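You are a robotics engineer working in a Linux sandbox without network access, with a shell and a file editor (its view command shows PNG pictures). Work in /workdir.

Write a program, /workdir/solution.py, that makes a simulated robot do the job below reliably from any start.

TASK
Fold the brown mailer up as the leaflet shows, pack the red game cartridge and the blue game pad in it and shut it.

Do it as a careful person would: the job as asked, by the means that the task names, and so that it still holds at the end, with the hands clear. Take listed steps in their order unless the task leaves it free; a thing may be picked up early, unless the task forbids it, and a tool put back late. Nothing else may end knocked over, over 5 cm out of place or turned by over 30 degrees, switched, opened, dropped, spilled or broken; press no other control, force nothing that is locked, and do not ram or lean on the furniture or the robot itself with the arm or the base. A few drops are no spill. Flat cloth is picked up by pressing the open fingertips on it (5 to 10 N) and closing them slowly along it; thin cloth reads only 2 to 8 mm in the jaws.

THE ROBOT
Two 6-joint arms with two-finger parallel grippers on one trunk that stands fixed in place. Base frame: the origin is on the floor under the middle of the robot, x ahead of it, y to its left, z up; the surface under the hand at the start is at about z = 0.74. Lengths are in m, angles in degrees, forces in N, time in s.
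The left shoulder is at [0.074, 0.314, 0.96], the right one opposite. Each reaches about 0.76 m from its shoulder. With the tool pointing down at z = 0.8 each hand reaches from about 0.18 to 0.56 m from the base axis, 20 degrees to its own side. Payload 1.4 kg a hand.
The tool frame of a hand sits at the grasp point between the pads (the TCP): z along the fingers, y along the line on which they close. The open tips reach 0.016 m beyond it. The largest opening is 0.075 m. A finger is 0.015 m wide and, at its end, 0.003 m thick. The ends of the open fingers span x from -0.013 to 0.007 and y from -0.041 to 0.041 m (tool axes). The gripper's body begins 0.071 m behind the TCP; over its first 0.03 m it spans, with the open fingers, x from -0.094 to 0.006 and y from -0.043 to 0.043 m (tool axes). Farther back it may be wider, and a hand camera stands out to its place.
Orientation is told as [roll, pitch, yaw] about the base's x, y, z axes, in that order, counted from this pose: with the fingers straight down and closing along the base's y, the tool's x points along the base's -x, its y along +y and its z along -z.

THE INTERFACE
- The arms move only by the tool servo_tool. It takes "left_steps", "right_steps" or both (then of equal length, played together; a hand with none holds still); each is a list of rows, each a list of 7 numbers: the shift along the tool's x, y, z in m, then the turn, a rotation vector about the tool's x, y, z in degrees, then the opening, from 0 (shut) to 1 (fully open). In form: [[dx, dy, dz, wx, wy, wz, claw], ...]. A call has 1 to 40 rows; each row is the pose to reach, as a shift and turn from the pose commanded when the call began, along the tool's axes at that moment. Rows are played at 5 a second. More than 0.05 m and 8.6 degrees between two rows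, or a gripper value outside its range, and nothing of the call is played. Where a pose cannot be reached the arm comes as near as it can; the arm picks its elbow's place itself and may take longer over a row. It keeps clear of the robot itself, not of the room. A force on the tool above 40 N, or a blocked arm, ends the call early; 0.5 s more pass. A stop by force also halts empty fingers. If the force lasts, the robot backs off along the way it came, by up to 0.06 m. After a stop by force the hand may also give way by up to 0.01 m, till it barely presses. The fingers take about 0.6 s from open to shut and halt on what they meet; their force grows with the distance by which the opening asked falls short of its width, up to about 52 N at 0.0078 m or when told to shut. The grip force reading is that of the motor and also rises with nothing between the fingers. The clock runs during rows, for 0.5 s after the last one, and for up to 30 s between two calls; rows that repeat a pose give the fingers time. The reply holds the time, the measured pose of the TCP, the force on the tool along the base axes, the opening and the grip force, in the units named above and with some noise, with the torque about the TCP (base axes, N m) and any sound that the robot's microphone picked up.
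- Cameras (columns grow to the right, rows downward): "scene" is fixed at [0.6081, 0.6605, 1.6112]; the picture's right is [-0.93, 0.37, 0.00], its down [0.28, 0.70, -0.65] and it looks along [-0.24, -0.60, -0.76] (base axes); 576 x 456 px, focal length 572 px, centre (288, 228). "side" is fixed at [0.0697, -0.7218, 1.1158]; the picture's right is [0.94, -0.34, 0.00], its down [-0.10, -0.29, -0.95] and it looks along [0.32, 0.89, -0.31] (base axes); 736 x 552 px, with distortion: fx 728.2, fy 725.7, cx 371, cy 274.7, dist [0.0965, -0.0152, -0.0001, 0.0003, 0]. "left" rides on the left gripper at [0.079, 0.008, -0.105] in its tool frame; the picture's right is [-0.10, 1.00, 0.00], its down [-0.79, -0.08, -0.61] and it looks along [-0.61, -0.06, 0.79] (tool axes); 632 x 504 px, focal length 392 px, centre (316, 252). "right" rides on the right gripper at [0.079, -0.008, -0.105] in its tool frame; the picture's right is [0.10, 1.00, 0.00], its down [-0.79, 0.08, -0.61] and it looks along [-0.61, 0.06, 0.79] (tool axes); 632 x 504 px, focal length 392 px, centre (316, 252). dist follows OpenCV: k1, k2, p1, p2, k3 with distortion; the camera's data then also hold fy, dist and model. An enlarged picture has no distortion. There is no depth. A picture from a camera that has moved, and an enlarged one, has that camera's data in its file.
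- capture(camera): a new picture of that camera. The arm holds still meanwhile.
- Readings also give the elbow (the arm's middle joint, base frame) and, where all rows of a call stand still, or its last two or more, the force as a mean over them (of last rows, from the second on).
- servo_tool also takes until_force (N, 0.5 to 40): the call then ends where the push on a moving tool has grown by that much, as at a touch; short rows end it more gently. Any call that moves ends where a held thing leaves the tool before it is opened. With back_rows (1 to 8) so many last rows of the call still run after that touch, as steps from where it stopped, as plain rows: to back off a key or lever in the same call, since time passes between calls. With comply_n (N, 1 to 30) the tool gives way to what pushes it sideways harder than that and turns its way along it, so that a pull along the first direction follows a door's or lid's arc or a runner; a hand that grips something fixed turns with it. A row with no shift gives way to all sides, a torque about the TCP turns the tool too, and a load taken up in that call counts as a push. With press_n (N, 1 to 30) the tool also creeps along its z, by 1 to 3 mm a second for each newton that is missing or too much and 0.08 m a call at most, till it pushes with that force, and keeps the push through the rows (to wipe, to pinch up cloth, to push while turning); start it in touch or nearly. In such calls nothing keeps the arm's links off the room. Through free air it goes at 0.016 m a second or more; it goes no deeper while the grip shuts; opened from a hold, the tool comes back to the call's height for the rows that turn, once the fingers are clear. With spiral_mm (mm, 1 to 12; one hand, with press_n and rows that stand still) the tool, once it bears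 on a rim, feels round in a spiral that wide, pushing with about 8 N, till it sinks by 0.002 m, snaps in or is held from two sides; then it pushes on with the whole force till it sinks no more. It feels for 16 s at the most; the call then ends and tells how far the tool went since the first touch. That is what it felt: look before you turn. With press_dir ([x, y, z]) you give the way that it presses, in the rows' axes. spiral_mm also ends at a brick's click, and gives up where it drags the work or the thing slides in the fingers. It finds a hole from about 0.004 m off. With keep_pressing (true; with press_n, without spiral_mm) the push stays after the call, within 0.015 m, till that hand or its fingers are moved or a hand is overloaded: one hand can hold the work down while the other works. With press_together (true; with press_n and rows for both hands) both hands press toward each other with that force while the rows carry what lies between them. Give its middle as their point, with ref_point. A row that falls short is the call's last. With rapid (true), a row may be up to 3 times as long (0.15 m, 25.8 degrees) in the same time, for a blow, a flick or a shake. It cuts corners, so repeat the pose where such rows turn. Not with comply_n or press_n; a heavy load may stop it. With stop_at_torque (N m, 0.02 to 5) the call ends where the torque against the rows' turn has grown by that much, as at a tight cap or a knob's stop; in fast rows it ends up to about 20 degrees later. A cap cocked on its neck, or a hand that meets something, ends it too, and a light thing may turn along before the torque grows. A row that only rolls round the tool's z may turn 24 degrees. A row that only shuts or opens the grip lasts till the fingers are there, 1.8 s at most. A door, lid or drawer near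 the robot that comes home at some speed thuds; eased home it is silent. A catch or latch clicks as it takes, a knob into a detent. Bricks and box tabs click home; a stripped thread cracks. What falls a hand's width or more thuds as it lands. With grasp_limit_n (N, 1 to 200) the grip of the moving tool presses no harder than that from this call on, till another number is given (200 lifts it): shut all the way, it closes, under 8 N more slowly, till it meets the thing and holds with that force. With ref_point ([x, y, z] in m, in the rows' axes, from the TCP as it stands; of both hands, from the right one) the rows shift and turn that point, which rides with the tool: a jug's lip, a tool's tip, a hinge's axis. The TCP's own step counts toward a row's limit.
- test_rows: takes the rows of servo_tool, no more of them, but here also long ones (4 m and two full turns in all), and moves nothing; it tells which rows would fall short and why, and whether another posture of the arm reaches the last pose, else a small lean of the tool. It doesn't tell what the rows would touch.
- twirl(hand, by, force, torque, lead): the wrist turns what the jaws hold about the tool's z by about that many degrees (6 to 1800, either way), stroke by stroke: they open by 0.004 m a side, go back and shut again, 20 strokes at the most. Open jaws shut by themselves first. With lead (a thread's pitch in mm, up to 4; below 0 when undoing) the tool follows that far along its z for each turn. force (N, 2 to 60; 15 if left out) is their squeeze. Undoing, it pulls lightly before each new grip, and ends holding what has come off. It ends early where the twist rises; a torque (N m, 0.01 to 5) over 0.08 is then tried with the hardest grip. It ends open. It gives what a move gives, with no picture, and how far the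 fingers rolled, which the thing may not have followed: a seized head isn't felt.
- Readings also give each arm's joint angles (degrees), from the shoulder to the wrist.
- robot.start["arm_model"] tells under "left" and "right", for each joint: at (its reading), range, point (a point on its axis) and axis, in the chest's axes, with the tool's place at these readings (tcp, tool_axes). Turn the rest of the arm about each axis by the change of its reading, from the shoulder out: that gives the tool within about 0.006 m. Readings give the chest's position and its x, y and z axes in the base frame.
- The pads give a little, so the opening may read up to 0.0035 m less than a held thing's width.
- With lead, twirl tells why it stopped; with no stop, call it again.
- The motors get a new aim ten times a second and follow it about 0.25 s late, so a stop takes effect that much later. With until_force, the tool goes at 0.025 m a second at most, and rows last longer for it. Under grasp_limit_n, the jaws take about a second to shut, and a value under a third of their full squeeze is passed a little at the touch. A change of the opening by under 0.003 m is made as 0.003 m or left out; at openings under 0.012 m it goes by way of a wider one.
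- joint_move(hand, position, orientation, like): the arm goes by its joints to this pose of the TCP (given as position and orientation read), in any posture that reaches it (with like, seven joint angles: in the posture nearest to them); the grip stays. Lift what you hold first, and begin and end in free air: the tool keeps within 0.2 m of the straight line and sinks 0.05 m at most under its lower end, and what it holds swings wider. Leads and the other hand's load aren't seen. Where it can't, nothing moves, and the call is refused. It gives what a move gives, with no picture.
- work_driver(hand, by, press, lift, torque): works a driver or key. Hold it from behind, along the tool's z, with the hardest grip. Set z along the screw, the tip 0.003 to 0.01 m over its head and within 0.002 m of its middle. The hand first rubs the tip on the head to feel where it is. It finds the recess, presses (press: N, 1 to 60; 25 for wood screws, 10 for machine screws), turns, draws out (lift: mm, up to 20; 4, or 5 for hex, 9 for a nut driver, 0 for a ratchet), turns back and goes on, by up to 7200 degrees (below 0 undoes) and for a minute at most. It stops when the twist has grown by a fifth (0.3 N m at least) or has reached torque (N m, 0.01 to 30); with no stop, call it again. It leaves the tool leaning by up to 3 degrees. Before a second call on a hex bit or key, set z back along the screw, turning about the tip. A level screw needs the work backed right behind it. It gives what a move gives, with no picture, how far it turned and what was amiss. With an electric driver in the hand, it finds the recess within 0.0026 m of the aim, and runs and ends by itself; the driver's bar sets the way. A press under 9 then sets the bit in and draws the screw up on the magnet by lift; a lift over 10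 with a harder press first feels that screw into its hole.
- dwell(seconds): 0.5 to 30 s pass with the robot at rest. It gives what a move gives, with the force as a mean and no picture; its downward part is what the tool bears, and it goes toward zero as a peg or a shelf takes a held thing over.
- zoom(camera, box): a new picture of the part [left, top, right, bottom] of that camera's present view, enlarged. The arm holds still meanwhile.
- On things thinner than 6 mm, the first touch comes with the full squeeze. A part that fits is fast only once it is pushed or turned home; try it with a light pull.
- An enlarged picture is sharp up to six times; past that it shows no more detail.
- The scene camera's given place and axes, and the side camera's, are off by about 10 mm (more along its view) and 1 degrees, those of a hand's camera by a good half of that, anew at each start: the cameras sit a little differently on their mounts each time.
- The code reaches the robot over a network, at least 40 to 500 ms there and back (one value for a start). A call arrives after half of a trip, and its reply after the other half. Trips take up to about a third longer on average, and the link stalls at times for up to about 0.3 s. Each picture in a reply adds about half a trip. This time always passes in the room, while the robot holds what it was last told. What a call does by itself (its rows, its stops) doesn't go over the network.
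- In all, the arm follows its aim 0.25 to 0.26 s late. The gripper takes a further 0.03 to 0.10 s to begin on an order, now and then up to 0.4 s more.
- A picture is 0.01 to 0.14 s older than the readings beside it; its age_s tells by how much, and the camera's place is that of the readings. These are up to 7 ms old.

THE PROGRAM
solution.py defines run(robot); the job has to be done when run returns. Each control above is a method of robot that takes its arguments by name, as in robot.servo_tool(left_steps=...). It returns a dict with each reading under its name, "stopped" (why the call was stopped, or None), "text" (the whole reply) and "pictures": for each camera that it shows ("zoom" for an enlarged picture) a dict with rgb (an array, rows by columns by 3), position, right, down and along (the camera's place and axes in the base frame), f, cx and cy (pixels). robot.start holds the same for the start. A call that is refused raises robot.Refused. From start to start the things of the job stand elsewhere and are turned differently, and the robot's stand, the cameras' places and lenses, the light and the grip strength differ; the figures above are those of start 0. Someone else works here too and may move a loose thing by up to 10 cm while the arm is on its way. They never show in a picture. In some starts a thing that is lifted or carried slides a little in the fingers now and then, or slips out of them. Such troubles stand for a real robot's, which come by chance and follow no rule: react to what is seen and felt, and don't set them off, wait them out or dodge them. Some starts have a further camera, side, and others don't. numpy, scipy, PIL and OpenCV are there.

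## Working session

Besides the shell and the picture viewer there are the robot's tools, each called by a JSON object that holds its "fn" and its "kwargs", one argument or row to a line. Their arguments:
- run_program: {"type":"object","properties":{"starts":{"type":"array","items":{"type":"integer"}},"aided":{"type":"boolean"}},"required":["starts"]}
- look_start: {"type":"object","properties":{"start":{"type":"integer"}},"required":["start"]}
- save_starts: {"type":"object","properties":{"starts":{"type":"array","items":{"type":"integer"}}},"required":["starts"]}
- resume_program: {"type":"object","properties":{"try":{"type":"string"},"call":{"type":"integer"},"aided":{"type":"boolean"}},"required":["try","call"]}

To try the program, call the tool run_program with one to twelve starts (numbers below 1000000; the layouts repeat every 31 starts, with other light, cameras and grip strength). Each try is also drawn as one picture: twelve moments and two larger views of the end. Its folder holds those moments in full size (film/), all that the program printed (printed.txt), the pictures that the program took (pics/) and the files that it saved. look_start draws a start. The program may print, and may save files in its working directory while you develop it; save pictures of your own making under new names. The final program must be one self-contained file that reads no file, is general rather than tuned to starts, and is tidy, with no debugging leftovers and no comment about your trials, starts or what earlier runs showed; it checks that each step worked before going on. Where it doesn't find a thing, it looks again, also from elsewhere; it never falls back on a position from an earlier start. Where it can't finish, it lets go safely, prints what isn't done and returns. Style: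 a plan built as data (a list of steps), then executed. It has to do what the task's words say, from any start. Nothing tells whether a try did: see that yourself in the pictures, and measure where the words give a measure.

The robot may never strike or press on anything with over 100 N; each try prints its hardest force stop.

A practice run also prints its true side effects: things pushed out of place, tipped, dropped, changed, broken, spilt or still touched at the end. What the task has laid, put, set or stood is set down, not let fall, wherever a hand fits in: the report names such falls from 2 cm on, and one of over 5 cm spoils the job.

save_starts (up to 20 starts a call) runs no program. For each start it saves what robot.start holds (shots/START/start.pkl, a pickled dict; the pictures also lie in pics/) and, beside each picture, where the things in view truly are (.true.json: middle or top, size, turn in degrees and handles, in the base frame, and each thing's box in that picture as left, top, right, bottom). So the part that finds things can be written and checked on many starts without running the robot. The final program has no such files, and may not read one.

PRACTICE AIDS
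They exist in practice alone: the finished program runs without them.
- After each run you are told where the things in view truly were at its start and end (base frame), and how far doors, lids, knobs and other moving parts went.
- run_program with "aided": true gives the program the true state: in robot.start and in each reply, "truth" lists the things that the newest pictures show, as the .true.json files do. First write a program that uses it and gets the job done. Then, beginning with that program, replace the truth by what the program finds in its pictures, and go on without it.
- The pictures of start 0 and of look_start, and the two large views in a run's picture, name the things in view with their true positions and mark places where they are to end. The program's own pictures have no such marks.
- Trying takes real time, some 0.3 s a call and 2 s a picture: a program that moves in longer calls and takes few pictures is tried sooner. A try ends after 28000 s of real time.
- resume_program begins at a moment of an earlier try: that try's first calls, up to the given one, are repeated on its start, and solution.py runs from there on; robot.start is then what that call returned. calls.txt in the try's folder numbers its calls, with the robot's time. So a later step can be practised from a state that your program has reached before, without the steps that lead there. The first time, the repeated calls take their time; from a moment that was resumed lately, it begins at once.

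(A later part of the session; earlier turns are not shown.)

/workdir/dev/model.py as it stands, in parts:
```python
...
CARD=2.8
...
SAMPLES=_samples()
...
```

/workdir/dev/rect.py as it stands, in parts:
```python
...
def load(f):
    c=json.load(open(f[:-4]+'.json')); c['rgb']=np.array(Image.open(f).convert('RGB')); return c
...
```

View /workdir/pics/c22.png

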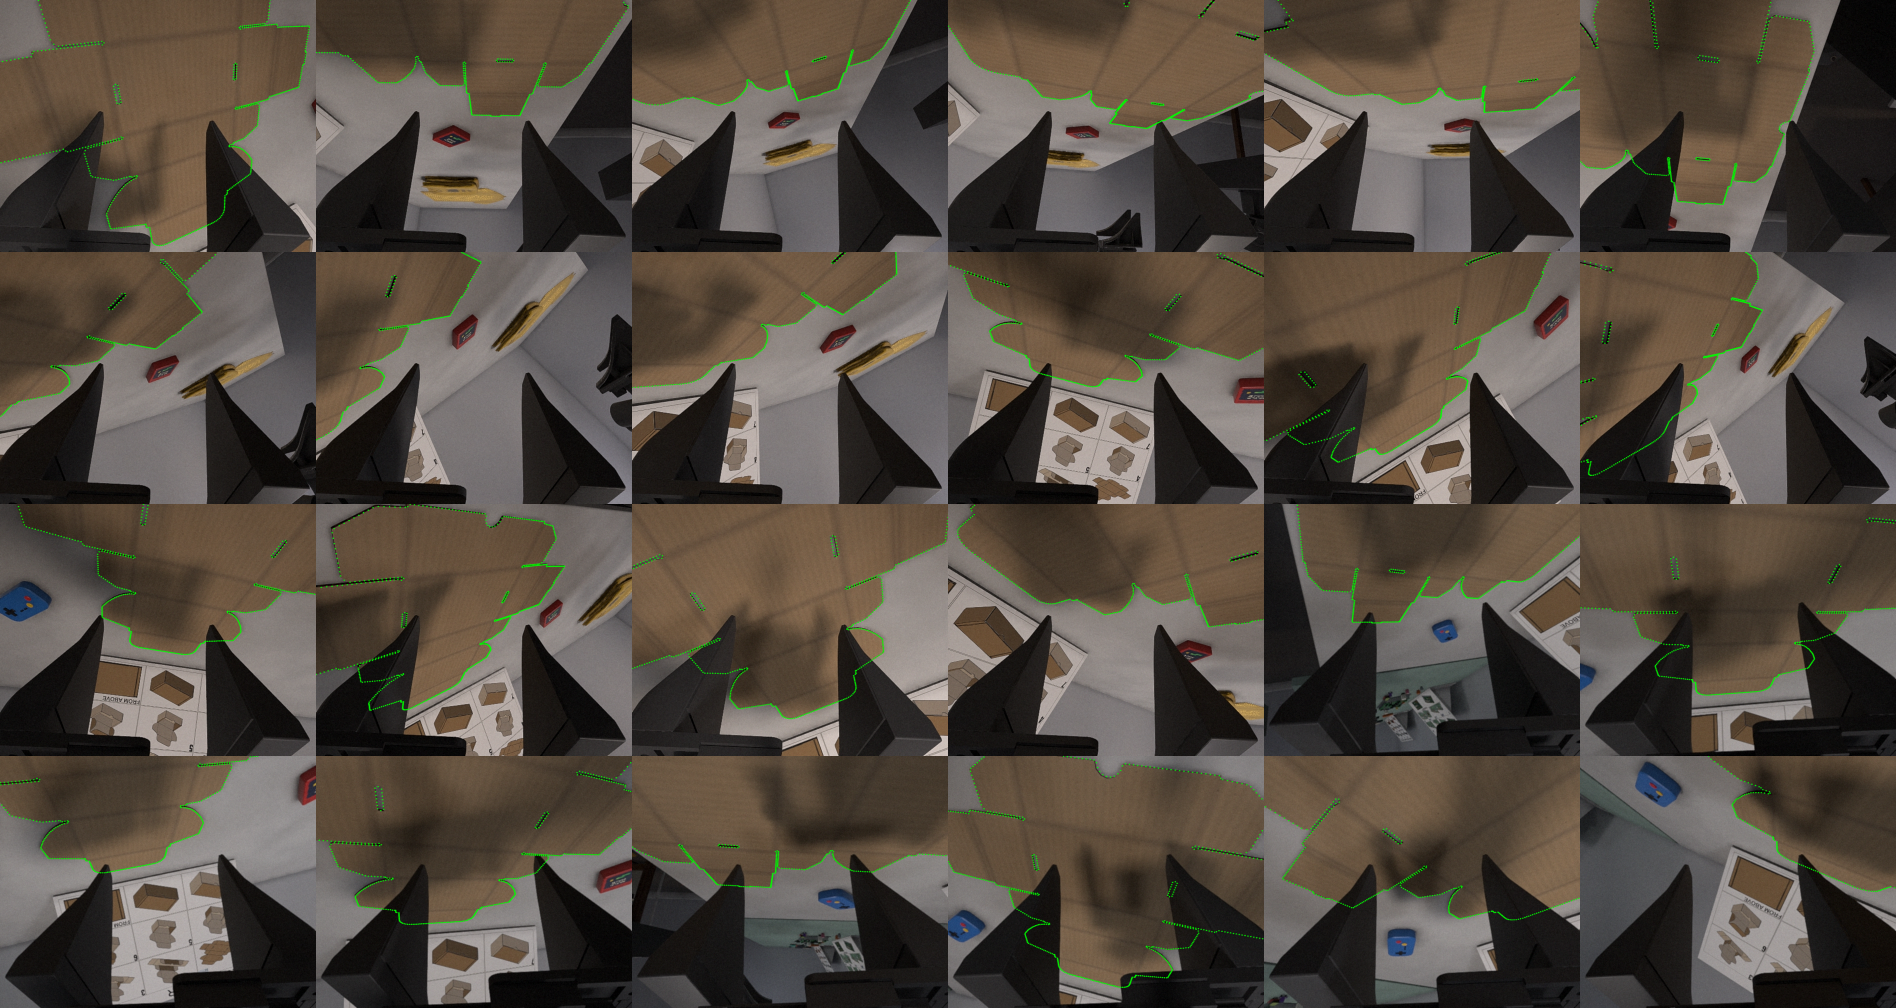

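```bash
cd /workdir/dev; cat > c2.py <<'E'
from vis import *; from kin import *
from scipy.optimize import least_squares
allr=pickle.load(open('/tmp/allr.pkl','rb'))
acc={}
for s,(st,out) in allr.items():
    for h,r,p,C,I in out:
        # back-project targets to the top face
        d=np.c_[(I['tgt']-[p['cx']-.5,p['cy']-.5])/p['f'],np.ones(len(I['tgt']))]@C[:3,:3].T
        X=C[:3,3]+d*((CARD-C[2,3])/d[:,2])[:,None]; S=SAMPLES[I['ok']]
        e=((X[:,:2]-S[:,1:3])*S[:,3:5]).sum(1); dist_=np.linalg.norm(X-C[:3,3],axis=1); ce=(C[2,3]/dist_)
        for k,v,dd,c in zip(I['ok'],e,dist_,ce):
            if dd<380 and c>0.5: acc.setdefault(k,[]).append(v)
segs={}
for k,v in acc.items():
    S=SAMPLES[k]; key=(NAMES[int(S[0])].rstrip('RL'),round(S[3]*np.sign(S[1]),2),round(S[4],2), int(abs(S[1])>150), int(abs(S[2])>20) if NAMES[int(S[0])][:5]=='inner' else 0)
    segs.setdefault(key,{}).setdefault((round(abs(S[1])),round(S[2])),[]).extend(v)
for key in sorted(segs):
    d=segs[key]; ks=sorted(d); n=len(ks); parts=[ks[:max(1,n//3)],ks[n//3:max(n//3+1,2*n//3)],ks[2*n//3:]]
    print(key[:3],ks[0],ks[-1],[round(float(np.median(sum((d[k] for k in P),[]))),2) for P in parts])
E
python3 c2.py | sed 's/np.float64//g'
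```

```text
('back', (0.0), (1.0)) (72, 107) (78, 107) [-0.05, -0.05, -0.12]
('back', (1.0), (-0.0)) (80, 51) (80, 105) [0.02, 0.02, -0.04]
('back_ear', (0.0), (-1.0)) (82, 52) (119, 52) [-0.08, -0.4, -0.46]
('back_ear', (0.07), (1.0)) (82, 105) (98, 104) [-0.32, -0.27, -0.21]
('back_ear', (0.52), (0.85)) (101, 103) (123, 89) [-0.26, -0.1, 0.02]
('back_ear', (0.75), (-0.66)) (123, 54) (123, 54) [-0.29, -0.29, -0.29]
('back_ear', (1.0), (-0.0)) (124, 58) (124, 87) [-0.09, -0.07, -0.08]
('base', (-1.0), (-0.0)) (79, -9) (79, 9) [0.17, 0.15, 0.17]
('base', (-0.0), (-1.0)) (77, 10) (82, -49) [-0.23, -0.23, 0.59]
('base', (0.0), (1.0)) (77, -10) (82, 49) [-0.16, -0.16, 0.05]
('base', (1.0), (-0.0)) (74, -9) (74, 9) [-0.06, -0.03, -0.05]
('flap', (0.0), (1.0)) (2, 253) (44, 253) [0.04, 0.05, 0.03]
('flap', (0.16), (0.99)) (47, 253) (51, 252) [-0.08, -0.08, -0.22]
('flap', (0.45), (0.89)) (54, 251) (57, 250) [-0.07, -0.07, -0.36]
('flap', (0.71), (0.71)) (60, 248) (62, 245) [-0.26, -0.26, -0.31]
('flap', (0.89), (0.45)) (64, 242) (66, 239) [-0.48, -0.48, -0.25]
('flap', (0.99), (0.16)) (67, 233) (67, 236) [-0.26, -0.26, -0.33]
('flap', (1.0), (-0.0)) (68, 203) (68, 229) [-0.3, -0.18, -0.15]
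('front', (-0.95), (-0.31)) (9, -102) (10, -105) [-0.57, -0.57, -0.49]
('front', (-0.59), (-0.81)) (5, -98) (7, -100) [-0.68, -0.68, -0.42]
('front', (-0.0), (-1.0)) (2, -97) (78, -107) [-0.05, -0.05, -0.15]
('front', (1.0), (-0.0)) (80, -105) (80, -51) [0.28, 0.28, 0.19]
('front_ear', (0.0), (1.0)) (82, -52) (119, -52) [-0.07, -0.06, -0.1]
('front_ear', (0.07), (-1.0)) (82, -105) (98, -104) [-0.14, -0.12, -0.06]
('front_ear', (0.52), (-0.85)) (101, -103) (123, -89) [-0.05, 0.06, 0.23]
('front_ear', (0.75), (0.66)) (123, -54) (123, -54) [-0.13, -0.13, -0.13]
('front_ear', (1.0), (-0.0)) (124, -87) (124, -58) [0.09, 0.06, 0.04]
('inner', (-0.0), (-1.0)) (204, -9) (204, -9) [-0.01, -0.01, -0.01]
('inner', (-0.0), (1.0)) (204, 9) (204, 9) [0.11, 0.11, 0.11]
('inner', (0.05), (-1.0)) (150, -46) (150, -46) [-0.05, -0.05, -0.05]
('inner', (0.05), (-1.0)) (153, -46) (201, -43) [-0.03, -0.01, -0.02]
('inner', (0.05), (1.0)) (150, 46) (150, 46) [-0.13, -0.13, -0.13]
('inner', (0.05), (1.0)) (153, 46) (201, 43) [-0.07, 0.03, 0.03]
('inner', (1.0), (-0.0)) (202, -20) (206, 8) [0.13, 0.09, -0.9]
('inner', (1.0), (-0.0)) (202, -41) (202, 41) [0.34, 0.13, 0.13]
('lid', (0.0), (1.0)) (70, 201) (70, 201) [-0.15, -0.15, -0.15]
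('lid', (1.0), (-0.0)) (72, 109) (72, 200) [0.24, 0.71, 0.26]
('outer', (0.0), (-1.0)) (85, -50) (140, -50) [0.09, 0.12, 0.21]
('outer', (0.0), (1.0)) (85, 50) (140, 50) [0.02, 0.09, 0.2]
('outer', (1.0), (-0.0)) (141, -48) (141, 48) [-0.28, -0.28, -0.18]
('top', (0.0), (-1.0)) (143, -46) (146, -46) [-0.03, -0.03, -0.02]
('top', (-0.0), (1.0)) (143, 46) (146, 46) [-0.15, -0.15, -0.22]
('wing', (0.14), (-0.99)) (74, 110) (77, 111) [0.39, 0.39, 0.44]
('wing', (0.33), (0.94)) (74, 193) (118, 178) [0.49, 0.53, 0.49]
('wing', (0.41), (-0.91)) (80, 112) (89, 115) [0.63, 0.82, 0.89]
('wing', (0.62), (-0.78)) (91, 117) (99, 123) [0.65, 0.87, 0.84]
('wing', (0.74), (-0.68)) (101, 125) (110, 135) [0.64, 0.78, 0.45]
('wing', (0.84), (-0.54)) (112, 137) (119, 149) [0.38, 0.53, 0.61]
('wing', (1.0), (-0.0)) (120, 152) (120, 176) [0.29, 0.37, 0.33]
```

```bash
cd /workdir; ls dev runs | head -100; cat dev/lib0.py
```

```text
dev:
build.sh
c1.py
c2.py
e1.py
e2.py
e3.py
e4.py
e5.py
e6.py
e7.py
e8.py
kin.py
lib0.py
model.py
mont.py
rect.py
vis.py

runs:
003_start0
004_start0
005_start18
006_start22
007_start22
008_start22
009_start22
010_start22
011_start22
011_start56
011_start9
import json, pickle
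import numpy as np
from scipy.spatial.transform import Rotation as Rot
np.set_printoptions(precision=4, suppress=True, linewidth=160)
R0=np.diag([-1.,1,-1])
def rpy(r,p,y): return Rot.from_euler('xyz',[r,p,y],degrees=True).as_matrix()@R0
def T(p,R):
    M=np.eye(4); M[:3,:3]=R; M[:3,3]=p; return M
def pose(p,r=0,pi=0,y=0): return T(p,rpy(r,pi,y))
def rv(v): return Rot.from_rotvec(np.radians(v)).as_matrix()
def inv(M):
    N=np.eye(4); N[:3,:3]=M[:3,:3].T; N[:3,3]=-M[:3,:3].T@M[:3,3]; return N
def interp(A,B,t):
    w=Rot.from_matrix(A[:3,:3].T@B[:3,:3]).as_rotvec()
    return T(A[:3,3]*(1-t)+B[:3,3]*t, A[:3,:3]@Rot.from_rotvec(w*t).as_matrix())
def dist(A,B):
    return np.linalg.norm(A[:3,3]-B[:3,3]), np.degrees(Rot.from_matrix(A[:3,:3].T@B[:3,:3]).magnitude())
class Bot:
    def __init__(s,robot):
        s.r=robot; s.last=robot.start; s.cmd={}; s.claw={}; s.log=[]
        for h in ('left','right'):
            s.cmd[h]=s.meas(h); s.claw[h]=min(1,robot.start[h+'_opening']/0.075)
    def meas(s,h):
        return T(s.last[h+'_position'],rpy(*s.last[h+'_orientation']))
    def path(s,h,poses,step=0.03,ang=7):
        out=[]; A=s.cmd[h]
        for B in poses:
            d,a=dist(A,B); n=max(1,int(np.ceil(max(d/step,a/ang))))
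            out+=[interp(A,B,(i+1)/n) for i in range(n)]; A=B
        return out
    def rows(s,h,ps,claw):
        I=inv(s.cmd[h]); out=[]
        for i,P in enumerate(ps):
            D=I@P; c=claw[i] if hasattr(claw,'__len__') else claw
            out.append([*map(float,D[:3,3]),*map(float,np.degrees(Rot.from_matrix(D[:3,:3]).as_rotvec())),float(c)])
        return out
    def play(s,paths,claw={},**kw):
        n=max(len(p) for p in paths.values())
        paths={h:list(p)+[p[-1]]*(n-len(p)) for h,p in paths.items()}
        for k in range(0,n,40):
            args={}
            for h,p in paths.items():
                s.claw[h]=claw.get(h,s.claw[h])
                args[h+'_steps']=s.rows(h,p[k:k+40],s.claw[h])
            s.last=s.r.servo_tool(**args,**kw)
            for h,p in paths.items(): s.cmd[h]=p[k:k+40][-1]
            if s.last['stopped']:
                print('STOPPED',s.last['stopped'])
                for h in paths: s.cmd[h]=s.meas(h)
                break
        return s.last
    def go(s,h,*poses,claw=None,step=0.03,ang=7,hold=0,**kw):
        p=s.path(h,poses,step,ang); p+=[p[-1]]*hold
        return s.play({h:p},{} if claw is None else {h:claw},**kw)
    def show(s,h,tag=''):
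        M=s.meas(h); C=s.cmd[h]; l=s.last
        print(tag,h,'t',l['time_s'],'pos',M[:3,3],'err mm',np.round((M[:3,3]-C[:3,3])*1000,1),'rot',np.round(np.degrees(Rot.from_matrix(M[:3,:3]@C[:3,:3].T).as_rotvec()),1),'F',l[h+'_contact_force'],'open',l[h+'_opening'],l[h+'_gripper_force'])
    def snap(s,cam,box=None):
        r=s.r.capture(camera=cam) if box is None else s.r.zoom(camera=cam,box=box)
        return r
def angles(r):
    return {t['name'][13:]:t['now'] for t in r.get('truth',[]) if 'now' in t}
def thing(r,n):
    for t in r.get('truth',[]):
        if t['name']==n: return t
def boxframe(r):
    t=thing(r,'brown mailer'); return T([t['centre'][0],t['centre'][1],0.74],rv([0,0,t['yaw']]))
def at(B,x,y,z=0): return (B@np.array([x/1000,y/1000,z/1000,1]))[:3]
def tip(p,R,loc): return T(np.array(p)-R@np.array(loc),R)
def A(r): return {k:v for k,v in angles(r).items() if abs(v)>0.5}
```

```bash
cd /workdir; cat dev/kin.py dev/model.py dev/vis.py dev/build.sh
```

```text
import numpy as np
from lib0 import *
SGN={'left':np.array([-1,1,1,1,1,-1.]),'right':np.array([1,1,1,1,-1,1.])}
ZERO=np.array([0,0,90,0,90,0.])
LO=np.array([-148,-88,2,-88,2,-118.]); HI=np.array([173,118,175,88,178,118.])
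def q_of(h,reading): return (np.array(reading)[[0,1,3,4,5,6]]-ZERO)*SGN[h]
def Rx(a): c,s=np.cos(np.radians(a)),np.sin(np.radians(a)); return np.array([[1,0,0],[0,c,-s],[0,s,c]])
def Ry(a): c,s=np.cos(np.radians(a)),np.sin(np.radians(a)); return np.array([[c,0,s],[0,1,0],[-s,0,c]])
def Rz(a): c,s=np.cos(np.radians(a)),np.sin(np.radians(a)); return np.array([[c,-s,0],[s,c,0],[0,0,1]])
TOOL=np.array([[0,0,1],[0,1,0],[-1,0,0.]])
def frames(h,q):
    F=[T([0.06,0.3 if h=='left' else -0.3,0.96],Rz(q[0]))]
    for p,R in (((0.02,0,0),Ry(q[1])),((0,0,0.264),Ry(q[2])),((0.245,0,0.06),Ry(q[3])),((0.074,0,0),Rz(q[4])),((0,0,0),Rx(q[5])),((0.1663,0,-0.0441),TOOL)):
        F.append(F[-1]@T(p,R))
    return F
def fk(h,q): return frames(h,q)[-1]
def ik(h,M):
    """returns q, margin (deg to nearest limit; <0 infeasible)"""
    W=M[:3,3]-0.1663*M[:3,2]-0.0441*M[:3,0]-[0.06,0.3 if h=='left' else -0.3,0.96]
    a1=np.degrees(np.arctan2(W[1],W[0])); R=Rz(-a1)@M[:3,:3]@TOOL.T
    z=R[:,0]; a5=np.degrees(np.arcsin(np.clip(z[1],-1,1))); p=np.degrees(np.arctan2(-z[2],z[0]))
    if p<-90: p+=360
    X=Rz(-a5)@Ry(-p)@R; a6=np.degrees(np.arctan2(X[2,1],X[1,1]))
    r=np.hypot(W[0],W[1])-0.02-0.074*np.cos(np.radians(p)); hh=W[2]+0.074*np.sin(np.radians(p))
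    d=np.hypot(r,hh); L1=0.264; L2=np.hypot(0.245,0.06)
    c=(L1*L1+d*d-L2*L2)/(2*L1*d); c2=(d*d-L1*L1-L2*L2)/(2*L1*L2)
    a2=np.degrees(np.arctan2(r,hh)-np.arccos(np.clip(c,-1,1)))
    bend=np.degrees(np.arccos(np.clip(c2,-1,1))); a3=bend-np.degrees(np.arctan2(0.245,0.06))
    q=np.array([a1,a2,a3,p-a2-a3,a5,a6]); rd=q*SGN[h]+ZERO
    m=min((rd-LO).min(),(HI-rd).min(),(L1+L2-d)*1000)
    return q,m
if __name__=='__main__':
    import pickle
    for s in (0,5):
        st=pickle.load(open(f'/workdir/shots/{s}/start.pkl','rb'))
        for h in SGN:
            q=q_of(h,st[h+'_joint angles']); M=T(st[h+'_position'],rpy(*st[h+'_orientation']))
            print(q,dist(fk(h,q),M),ik(h,M))
import numpy as np, cv2
from lib0 import *
CARD=2.8
def _arc(cx,cy,r,a0,a1,n=6): return [(cx+r*np.cos(a),cy+r*np.sin(a)) for a in np.radians(np.linspace(a0,a1,n))]
def _panels():
    P={'base':(None,None,None,[(-83.3,-49),(83.3,-49),(83.3,49),(-83.3,49)]),
       'front':('base',(0,-49),(-1,0),[(80,-49),(-80,-49),(-80,-107),*_arc(0,-107,10.5,180,0),(80,-107)]),
       'back':('base',(0,49),(1,0),[(-80,49),(80,49),(80,107),(-80,107)]),
       'lid':('back',(0,107),(1,0),[(-72,107),(72,107),(72,201.4),(-72,201.4)]),
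       'flap':('lid',(0,201.4),(1,0),[(-67.5,201.4),(67.5,201.4),*_arc(45.5,231,22,0,90),*_arc(-45.5,231,22,90,180)])}
    ear=[(80,52),(121,52),(124.5,56),(124.5,88.5),(100,103.5),(80,105)]
    half={'back_ear':('back',80,ear),'front_ear':('front',80,[(x,-y) for x,y in ear[::-1]]),
          'outer':('base',83.3,[(83.3,-50),(141.3,-50),(141.3,50),(83.3,50)]),
          'top':('outer',141.3,[(141.3,-46),(148,-46),(148,46),(141.3,46)]),
          'inner':('top',148,[(148,-46),(202.5,-43),(202.5,-9),(205.5,-9),(205.5,9),(202.5,9),(202.5,43),(148,46)]),
          'wing':('lid',72,[(72,110),(79,111),(90,116),(100,124),(111,136),(120,150),(120,177),(72,194)])}
    for s,tag in ((1,'R'),(-1,'L')):
        for n,(par,x,poly) in half.items():
            P[n+tag]=(par if par in P else par+tag,(s*x,0),(0,-s),[(s*a,b) for a,b in poly[::s]])
    return P
PANELS=_panels(); NAMES=list(PANELS); IDX={n:i for i,n in enumerate(NAMES)}
SLOTS=[[(s*74.5,-10.5),(s*74.5,10.5),(s*79,10.5),(s*79,-10.5)][::s] for s in (1,-1)]
def panel_frames(ang):
    """flat coordinates (mm, mid-plane z=0) -> box frame (mm, table z=0)"""
    F={'base':T([0,0,CARD/2],np.eye(3))}
    for n,(par,p,ax,_) in PANELS.items():
        if par:
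            R=rv(np.array([*ax,0.])*ang.get(n,0)); p=np.array([*p,0.]); F[n]=F[par]@T(p-R@p,R)
    return np.array([F[n] for n in NAMES])
def _label():
    L=np.full((800,880),-1,np.int8)
    for n,(_,_,_,poly) in PANELS.items(): cv2.fillPoly(L,[np.round((np.array(poly)+[220,120])*2*16).astype(np.int32)],IDX[n],shift=4)
    return L
LABEL=_label()
def label_at(xy):
    u=np.clip(np.round((xy[...,0]+220)*2),0,879).astype(int); v=np.clip(np.round((xy[...,1]+120)*2),0,799).astype(int)
    return LABEL[v,u]
def _samples(step=3.0):
    out=[]; seg=0
    for i,poly in [(IDX[n],v[3]) for n,v in PANELS.items()]+[(0,s) for s in SLOTS]:
        poly=np.array(poly,float); slot=any(np.allclose(poly[0],s[0]) for s in SLOTS)
        for a,b in zip(poly,np.roll(poly,-1,0)):
            L=np.linalg.norm(b-a); t=(b-a)/L; nrm=np.array([t[1],-t[0]]); k=max(1,int(L/step)); seg+=1
            for f in (np.arange(k)+0.5)/k:
                p=a+(b-a)*f; j=label_at(p+nrm*0.9)
                if slot or j<0: out.append([i,*p,*nrm,seg])
    return np.array(out)
SAMPLES=_samples()
TRUTHNAME={'front wall':'front','back wall':'back','lid':'lid','tuck flap':'flap'}
for s,t in (('right','R'),('left','L')):
    for a,b in (('back ear','back_ear'),('front ear','front_ear'),('outer wall','outer'),('wall top','top'),('inner wall','inner'),('lid wing','wing')): TRUTHNAME[s+' '+a]=b+t
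def true_angles(r): return {TRUTHNAME[k]:v for k,v in angles(r).items()}
import numpy as np, cv2
from scipy.ndimage import map_coordinates
from lib0 import *
from model import *
def cam_pose(p):
    R=np.array([p['right'],p['down'],p['along']]).T; U,_,V=np.linalg.svd(R); return T(p['position'],U@V)
def project(p,C,X):
    """C: camera pose in the frame of X"""
    v=(X-C[:3,3])@C[:3,:3]; z=np.maximum(v[...,2:3],1e-3)
    return v[...,:2]/z*p['f']+[p['cx']-0.5,p['cy']-0.5], v[...,2]
def browns(rgb):
    a=cv2.GaussianBlur(rgb.astype('f4'),(0,0),0.8); g=a.mean(2)
    return a
def rim(C,F):
    """near-face rim points of the cut edges in the box frame, with outward directions and tangents"""
    S=SAMPLES; i=S[:,0].astype(int); G=F[i]
    side=np.sign(np.einsum('ij,ij->i',C[:3,3]-G[:,:3,3],G[:,:3,2]))
    loc=np.c_[S[:,1:3],side*CARD/2]
    X=np.einsum('nij,nj->ni',G[:,:3,:3],loc)+G[:,:3,3]
    N=np.einsum('nij,nj->ni',G[:,:3,:2],S[:,3:5]); Tn=np.cross(G[:,:3,2],N)
    return X,N,Tn
def draw(p,C,ang,im=None,col=(0,255,0),sc=1):
    im=cv2.resize(p['rgb'],None,fx=sc,fy=sc,interpolation=cv2.INTER_CUBIC) if im is None else im
    X,_,_=rim(C,panel_frames(ang)); uv,z=project(p,C,X)
    for u in uv[z>20]:
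        if abs(u).max()<2000: cv2.circle(im,tuple(int(x) for x in ((u+0.5)*sc-0.5)*16),12,col,-1,cv2.LINE_AA,4)
    return im
def mm(M): M=M.copy(); M[:3,3]*=1000; return M
def nudge(C,d): return C@T(d[:3],rv(d[3:6]))
def fit_flat(p,C,ranges=(40,25,14,8,4,3),info=False):
    a=browns(p['rgb']); g=a.mean(2)
    ch=(a[...,0]-a[...,2]); F=panel_frames({}); d=np.zeros(6); C0=C
    dark=g<0.35*np.percentile(g,80)
    dark=cv2.dilate(cv2.morphologyEx(dark.astype('u1'),cv2.MORPH_OPEN,np.ones((9,9),'u1')),np.ones((9,9),'u1'))
    H,W=g.shape
    for R in ranges:
        X,N,Tn=rim(C,F); uv,z=project(p,C,X); t=project(p,C,X+Tn*0.5)[0]-uv; o=project(p,C,X+N*0.5)[0]-uv
        n=np.c_[t[:,1],-t[:,0]]; n/=np.linalg.norm(n,axis=1)[:,None]+1e-9; n*=np.sign((n*o).sum(1))[:,None]
        ok=(z>40)&(uv[:,0]>4)&(uv[:,0]<W-5)&(uv[:,1]>4)&(uv[:,1]<H-5)
        s=np.arange(-R-1,R+1.01,0.5); P=uv[:,None]+s[None,:,None]*n[:,None]
        v=map_coordinates(ch,[P[...,1],P[...,0]],order=1,mode='nearest'); gr=v[:,:-2]-v[:,2:]
        gr*=map_coordinates(dark,[P[:,1:-1,1],P[:,1:-1,0]],order=0,mode='nearest')==0
        k=np.clip((gr*np.exp(-0.3*(s[1:-1]/R)**2)).argmax(1),1,gr.shape[1]-2); r=np.arange(len(k))
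        A,B_,Cc=gr[r,k-1],gr[r,k],gr[r,k+1]; off=s[1:-1][k]+0.5*np.clip((A-Cc)/(2*(A-2*B_+Cc)-1e-6),-1,1)
        ok&=B_>3
        tgt=uv+off[:,None]*n
        for it in range(6):
            res=lambda d:((project(p,nudge(C0,d),X)[0]-tgt)*n).sum(1)[ok]
            e=res(d); J=np.array([(res(d+np.eye(6)[j]*0.01)-e)/0.01 for j in range(6)]).T
            w=1/(1+(e/(R/5))**2)**2/(R/5)**2; L=np.diag([1/10.**2]*3+[1/3.**2]*3)*3
            d=d-np.linalg.solve(J.T@(w[:,None]*J)+L,J.T@(w*e)+L@d)
        C=nudge(C0,d)
    e=res(d); good=abs(e)<1.5
    if info: return C,dict(n=good.sum(),rms=np.sqrt((e[good]**2).mean()),tot=ok.sum(),ok=np.where(ok)[0][abs(e)<3],e=e[abs(e)<3],tgt=tgt[ok][abs(e)<3],nrm=n[ok][abs(e)<3],X=X[ok][abs(e)<3],cov=np.linalg.inv(J.T@(w[:,None]*J)+L))
    return C
#!/bin/bash
cd /workdir/dev; cat "$@" | grep -v -E '^from (lib0|kin|model|vis) import' | sed "/^if __name__=='__main__':/,/^[^ ]/{/^if __name__/d;/^ /d}" > ../solution.py; python3 -m py_compile ../solution.py
```

View /workdir/start0/pics/000_scene.png

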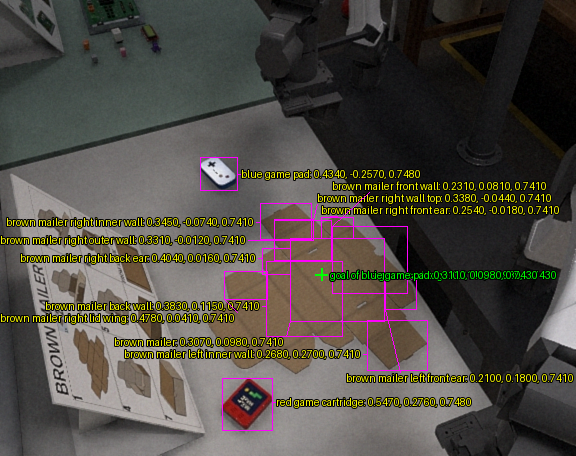

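```bash
cd /workdir; cat dev/e7.py; echo ------; cat dev/e6.py; ls runs/010_start22 runs/010_start22/film; cat runs/010_start22/printed.txt | cut -c1-220 | head -80
```

```text
def S(r,keys=('right outer wall','right wall top','right inner wall')):
    a=angles(r); return [a.get(k) for k in keys]
def tp(b,B,h,loc):
    p=inv(B)@b.meas(h)@np.array([*loc,1]); return np.round(p[:3]*1000)
def run(robot):
    b=Bot(robot); B=boxframe(robot.start)
    RL=rpy(-35,0,-3); c=(0,0,0.016)
    b.go('left',tip(at(B,-40,0,60),RL,c),claw=0.0)
    b.go('left',tip(at(B,-40,0,10),RL,c),tip(at(B,-40,0,-30),RL,c),step=0.01)
    f=(0,-0.038,0.016)
    def R(t): return rv([0,0,-3])@rpy(t,0,0)
    Y=-10
    b.go('right',tip(at(B,215,Y,50),R(22),f),claw=1)
    b.go('right',tip(at(B,215,Y,5),R(22),f),tip(at(B,215,Y,-3),R(22),f),step=0.01)
    r=b.go('right',tip(at(B,188,Y,-3),R(22),f),step=0.003)
    for x,z,t in ((187,15,22),(184,30,22),(178,45,30),(170,45,45),(160,35,55),(145,25,55)):
        r=b.go('right',tip(at(B,x,Y,z),R(t),f),step=0.004,ang=3); print((x,z),tp(b,B,'right',f),r['right_contact_force'],S(r))
    b.snap('right')
    for X,Z in ((125,25),(110,30),(95,35),(80,38),(65,36),(50,30),(38,22)):
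        r=b.go('right',tip(at(B,X,Y,Z),R(55),f),step=0.01,hold=1); a=S(r);  print((X,Z),tp(b,B,'right',f),r['right_contact_force'],S(r))
        if X in (110,80,50): b.snap('right')
        r=b.go('right',tip(at(B,min(140,X+55),Y,Z*0.5),R(55),f),step=0.01); a2=S(r); r=robot.dwell(seconds=5); print('   released',a2,S(r))
    b.snap('scene')
------
def S(r,keys=('right outer wall','right wall top','right inner wall')):
    a=angles(r); return [a.get(k) for k in keys]
def run(robot):
    b=Bot(robot); B=boxframe(robot.start)
    RL=rpy(-30,0,-3); c=(0,0,0.016)
    b.go('left',tip(at(B,-40,0,60),RL,c),claw=0.0)
    b.go('left',tip(at(B,-40,0,10),RL,c),tip(at(B,-40,0,-30),RL,c),step=0.01)
    f=(0,-0.038,0.016)
    R=rv([0,0,-3])@rpy(22,0,0)
    Y=-22
    b.go('right',tip(at(B,215,Y,50),R,f),claw=1)
    b.go('right',tip(at(B,215,Y,5),R,f),tip(at(B,215,Y,-3),R,f),step=0.01)
    r=b.go('right',tip(at(B,188,Y,-3),R,f),step=0.003)
    b.snap('right')
    for x,z in ((187,15),(184,30),(178,45),(170,58)):
        r=b.go('right',tip(at(B,x,Y,z),R,f),step=0.003); b.show('right',z); print(S(r))
    b.snap('right')
    r=b.go('right',tip(at(B,220,Y,58),R,f),step=0.005); print('released',S(r))
    r=b.go('right',tip(at(B,220,Y,0),R,f),step=0.01); print('released',S(r))
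    R2=rv([0,0,-3])@rpy(60,0,0)
    b.go('right',tip(at(B,230,0,20),R2,c),claw=0)
    b.go('right',tip(at(B,215,0,3),R2,c))
    for X,Z in ((170,3),(140,8),(120,18),(105,28),(90,35),(75,38),(62,36),(50,30),(42,22)):
        r=b.go('right',tip(at(B,X,0,Z),R2,c),step=0.01,hold=1); a=S(r); b.show('right',X)
        if X in (140,90,62): b.snap('scene')
        r=b.go('right',tip(at(B,X+45,0,Z*0.7),R2,c),step=0.01); a2=S(r); r=robot.dwell(seconds=5); print(a,'released',a2,S(r))
runs/010_start22:
calls.txt
film
film.png
pics
printed.txt
solution.py

runs/010_start22/film:
00_0s.png
01_7s.png
02_18s.png
03_24s.png
04_35s.png
05_45s.png
06_65s.png
07_76s.png
08_81s.png
09_87s.png
10_97s.png
11_98s.png
(187, 15) [210.  -9.   8.] [1.5, -4.6, -0.7] [2.2, 1.2, 1.0]
(184, 30) [208.  -9.  23.] [-0.2, -4.0, -0.6] [4.7, 6.1, 5.9]
(178, 45) [200.  -9.  39.] [-0.3, -4.7, 0.1] [4.5, 14.3, 14.1]
(170, 45) [193. -10.  43.] [0.1, -9.5, 6.3] [-0.1, 17.8, 27.5]
(160, 35) [163. -10.  39.] [-0.6, -1.4, 1.0] [4.0, 12.9, 57.2]
(145, 25) [155.  -8.  22.] [0.3, -3.3, 0.1] [4.5, 14.9, 61.8]
(125, 25) [135.  -8.  22.] [0.0, -2.8, 1.4] [3.2, 17.1, 119.0]
   released [-0.0, 12.0, 120.4] [-0.0, 11.9, 120.4]
(110, 30) [114. -11.  27.] [0.1, -1.4, -0.3] [2.1, 12.7, 137.7]
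   released [-0.0, 8.8, 123.9] [-0.0, 8.8, 123.9]
(95, 35) [ 96. -11.  33.] [0.3, -1.4, 1.5] [-0.0, 11.4, 139.5]
   released [-0.1, 4.6, 128.5] [-0.1, 4.6, 128.5]
(80, 38) [ 81. -10.  39.] [-0.5, 0.3, 1.3] [-0.0, 7.1, 105.6]
   released [-0.1, -0.6, 66.5] [-0.0, 0.8, 51.4]
(65, 36) [ 66. -11.  37.] [0.3, 0.8, 0.2] [-0.0, 3.3, 63.0]
   released [-0.0, 1.9, 46.2] [-0.0, 1.9, 46.1]
(50, 30) [ 52. -11.  31.] [-0.2, 0.0, 0.7] [-0.0, 3.4, 63.0]
   released [-0.0, 2.7, 55.2] [-0.0, 2.7, 55.1]
(38, 22) [ 40. -10.  25.] [0.2, 0.0, 0.3] [-0.0, 3.4, 63.0]
   released [-0.0, 3.1, 60.7] [-0.0, 3.1, 60.7]
```

```bash
cd /workdir; cat shots/22/pics/000_scene.true.json | python3 -c "
import json,sys
d=json.load(sys.stdin)
for t in (d if isinstance(d,list) else d.get('things',d)): print(t)
" | cut -c1-400; cat dev/c1.py
```

```text
{'name': 'brown mailer', 'centre': [0.398, 0.05, 0.741], 'size': [0.166, 0.098, 0.003], 'yaw': -93.0, 'tilt': 0, 'foot_top_z': [0.74, 0.743], 'box': [224, 210, 300, 281]}
{'name': 'red game cartridge', 'centre': [0.503, 0.331, 0.748], 'size': [0.054, 0.066, 0.016], 'yaw': -53.0, 'tilt': 0, 'foot_top_z': [0.74, 0.756], 'box': [227, 356, 281, 410]}
{'name': 'brown mailer inside', 'top': [0.402, 0.05, 0.743], 'size': [0.122, 0.071], 'yaw': -93.0}
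{'name': 'blue game pad', 'centre': [0.554, -0.202, 0.748], 'size': [0.048, 0.092, 0.016], 'yaw': 39.0, 'tilt': 0, 'foot_top_z': [0.74, 0.756], 'box': [127, 167, 172, 195]}
{'name': 'brown mailer left inner wall', 'centre': [0.408, 0.226, 0.741], 'handles': [[0.409, 0.247, 0.741]], 'moves': 'turns', 'axis': [1.0, -0.06, 0.0], 'pivot': [0.406, 0.198, 0.741], 'now': -0.0, 'shut_open': [90.0, 0.0], 'box': [257, 295, 320, 334]}
{'name': 'brown mailer left wall top', 'centre': [0.406, 0.195, 0.741], 'moves': 'turns', 'axis': [1.0, -0.06, 0.0], 'pivot': [0.406, 0.191, 0.741], 'now': -0.0, 'shut_open': [90.0, 0.0], 'box': [256, 292, 310, 307]}
{'name': 'brown mailer left front ear', 'centre': [0.327, 0.155, 0.741], 'handles': [[0.332, 0.171, 0.741]], 'moves': 'turns', 'axis': [1.0, -0.06, 0.0], 'pivot': [0.324, 0.134, 0.741], 'now': -0.0, 'shut_open': [90.0, 0.0], 'box': [301, 260, 332, 285]}
{'name': 'brown mailer right inner wall', 'centre': [0.387, -0.126, 0.741], 'handles': [[0.386, -0.147, 0.741]], 'moves': 'turns', 'axis': [-1.0, 0.06, 0.0], 'pivot': [0.389, -0.098, 0.741], 'now': -0.0, 'shut_open': [90.0, 0.0], 'box': [214, 175, 262, 199]}
{'name': 'brown mailer left outer wall', 'centre': [0.404, 0.162, 0.741], 'moves': 'turns', 'axis': [1.0, -0.06, 0.0], 'pivot': [0.403, 0.133, 0.741], 'now': -0.0, 'shut_open': [90.0, 0.0], 'box': [246, 268, 311, 306]}
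{'name': 'brown mailer right wall top', 'centre': [0.389, -0.095, 0.741], 'moves': 'turns', 'axis': [-1.0, 0.06, 0.0], 'pivot': [0.389, -0.091, 0.741], 'now': -0.0, 'shut_open': [90.0, 0.0], 'box': [218, 191, 263, 201]}
from vis import *; from kin import *
from PIL import Image
import time
allr={}
for s in (22,9,56):
    st,log=pickle.load(open(f'../runs/011_start{s}/log.pkl','rb')); B=mm(boxframe(st)); ims=[]; out=[]
    for L in log:
        if L[1]!='blank': continue
        h,_,r,p,M=L; C0=inv(B)@mm(cam_pose(p)); t=time.time()
        C,I=fit_flat(p,C0,info=True); D=B@C; D0=B@C0
        if s==22: print(h,I['n'],I['tot'],round(I['rms'],2),np.round(D[:3,3]-D0[:3,3],1),np.round(np.degrees(Rot.from_matrix(D[:3,:3]@D0[:3,:3].T).as_rotvec()),1),round(time.time()-t,2))
        ims.append(cv2.resize(draw(p,C,{}),(316,252),interpolation=cv2.INTER_AREA)); out.append((h,r,p,C,I))
    allr[s]=(st,out)
    Image.fromarray(np.vstack([np.hstack(ims[i*6:i*6+6]) for i in range(4)])).save(f'../pics/c{s}.png')
pickle.dump(allr,open('/tmp/allr.pkl','wb'))
```

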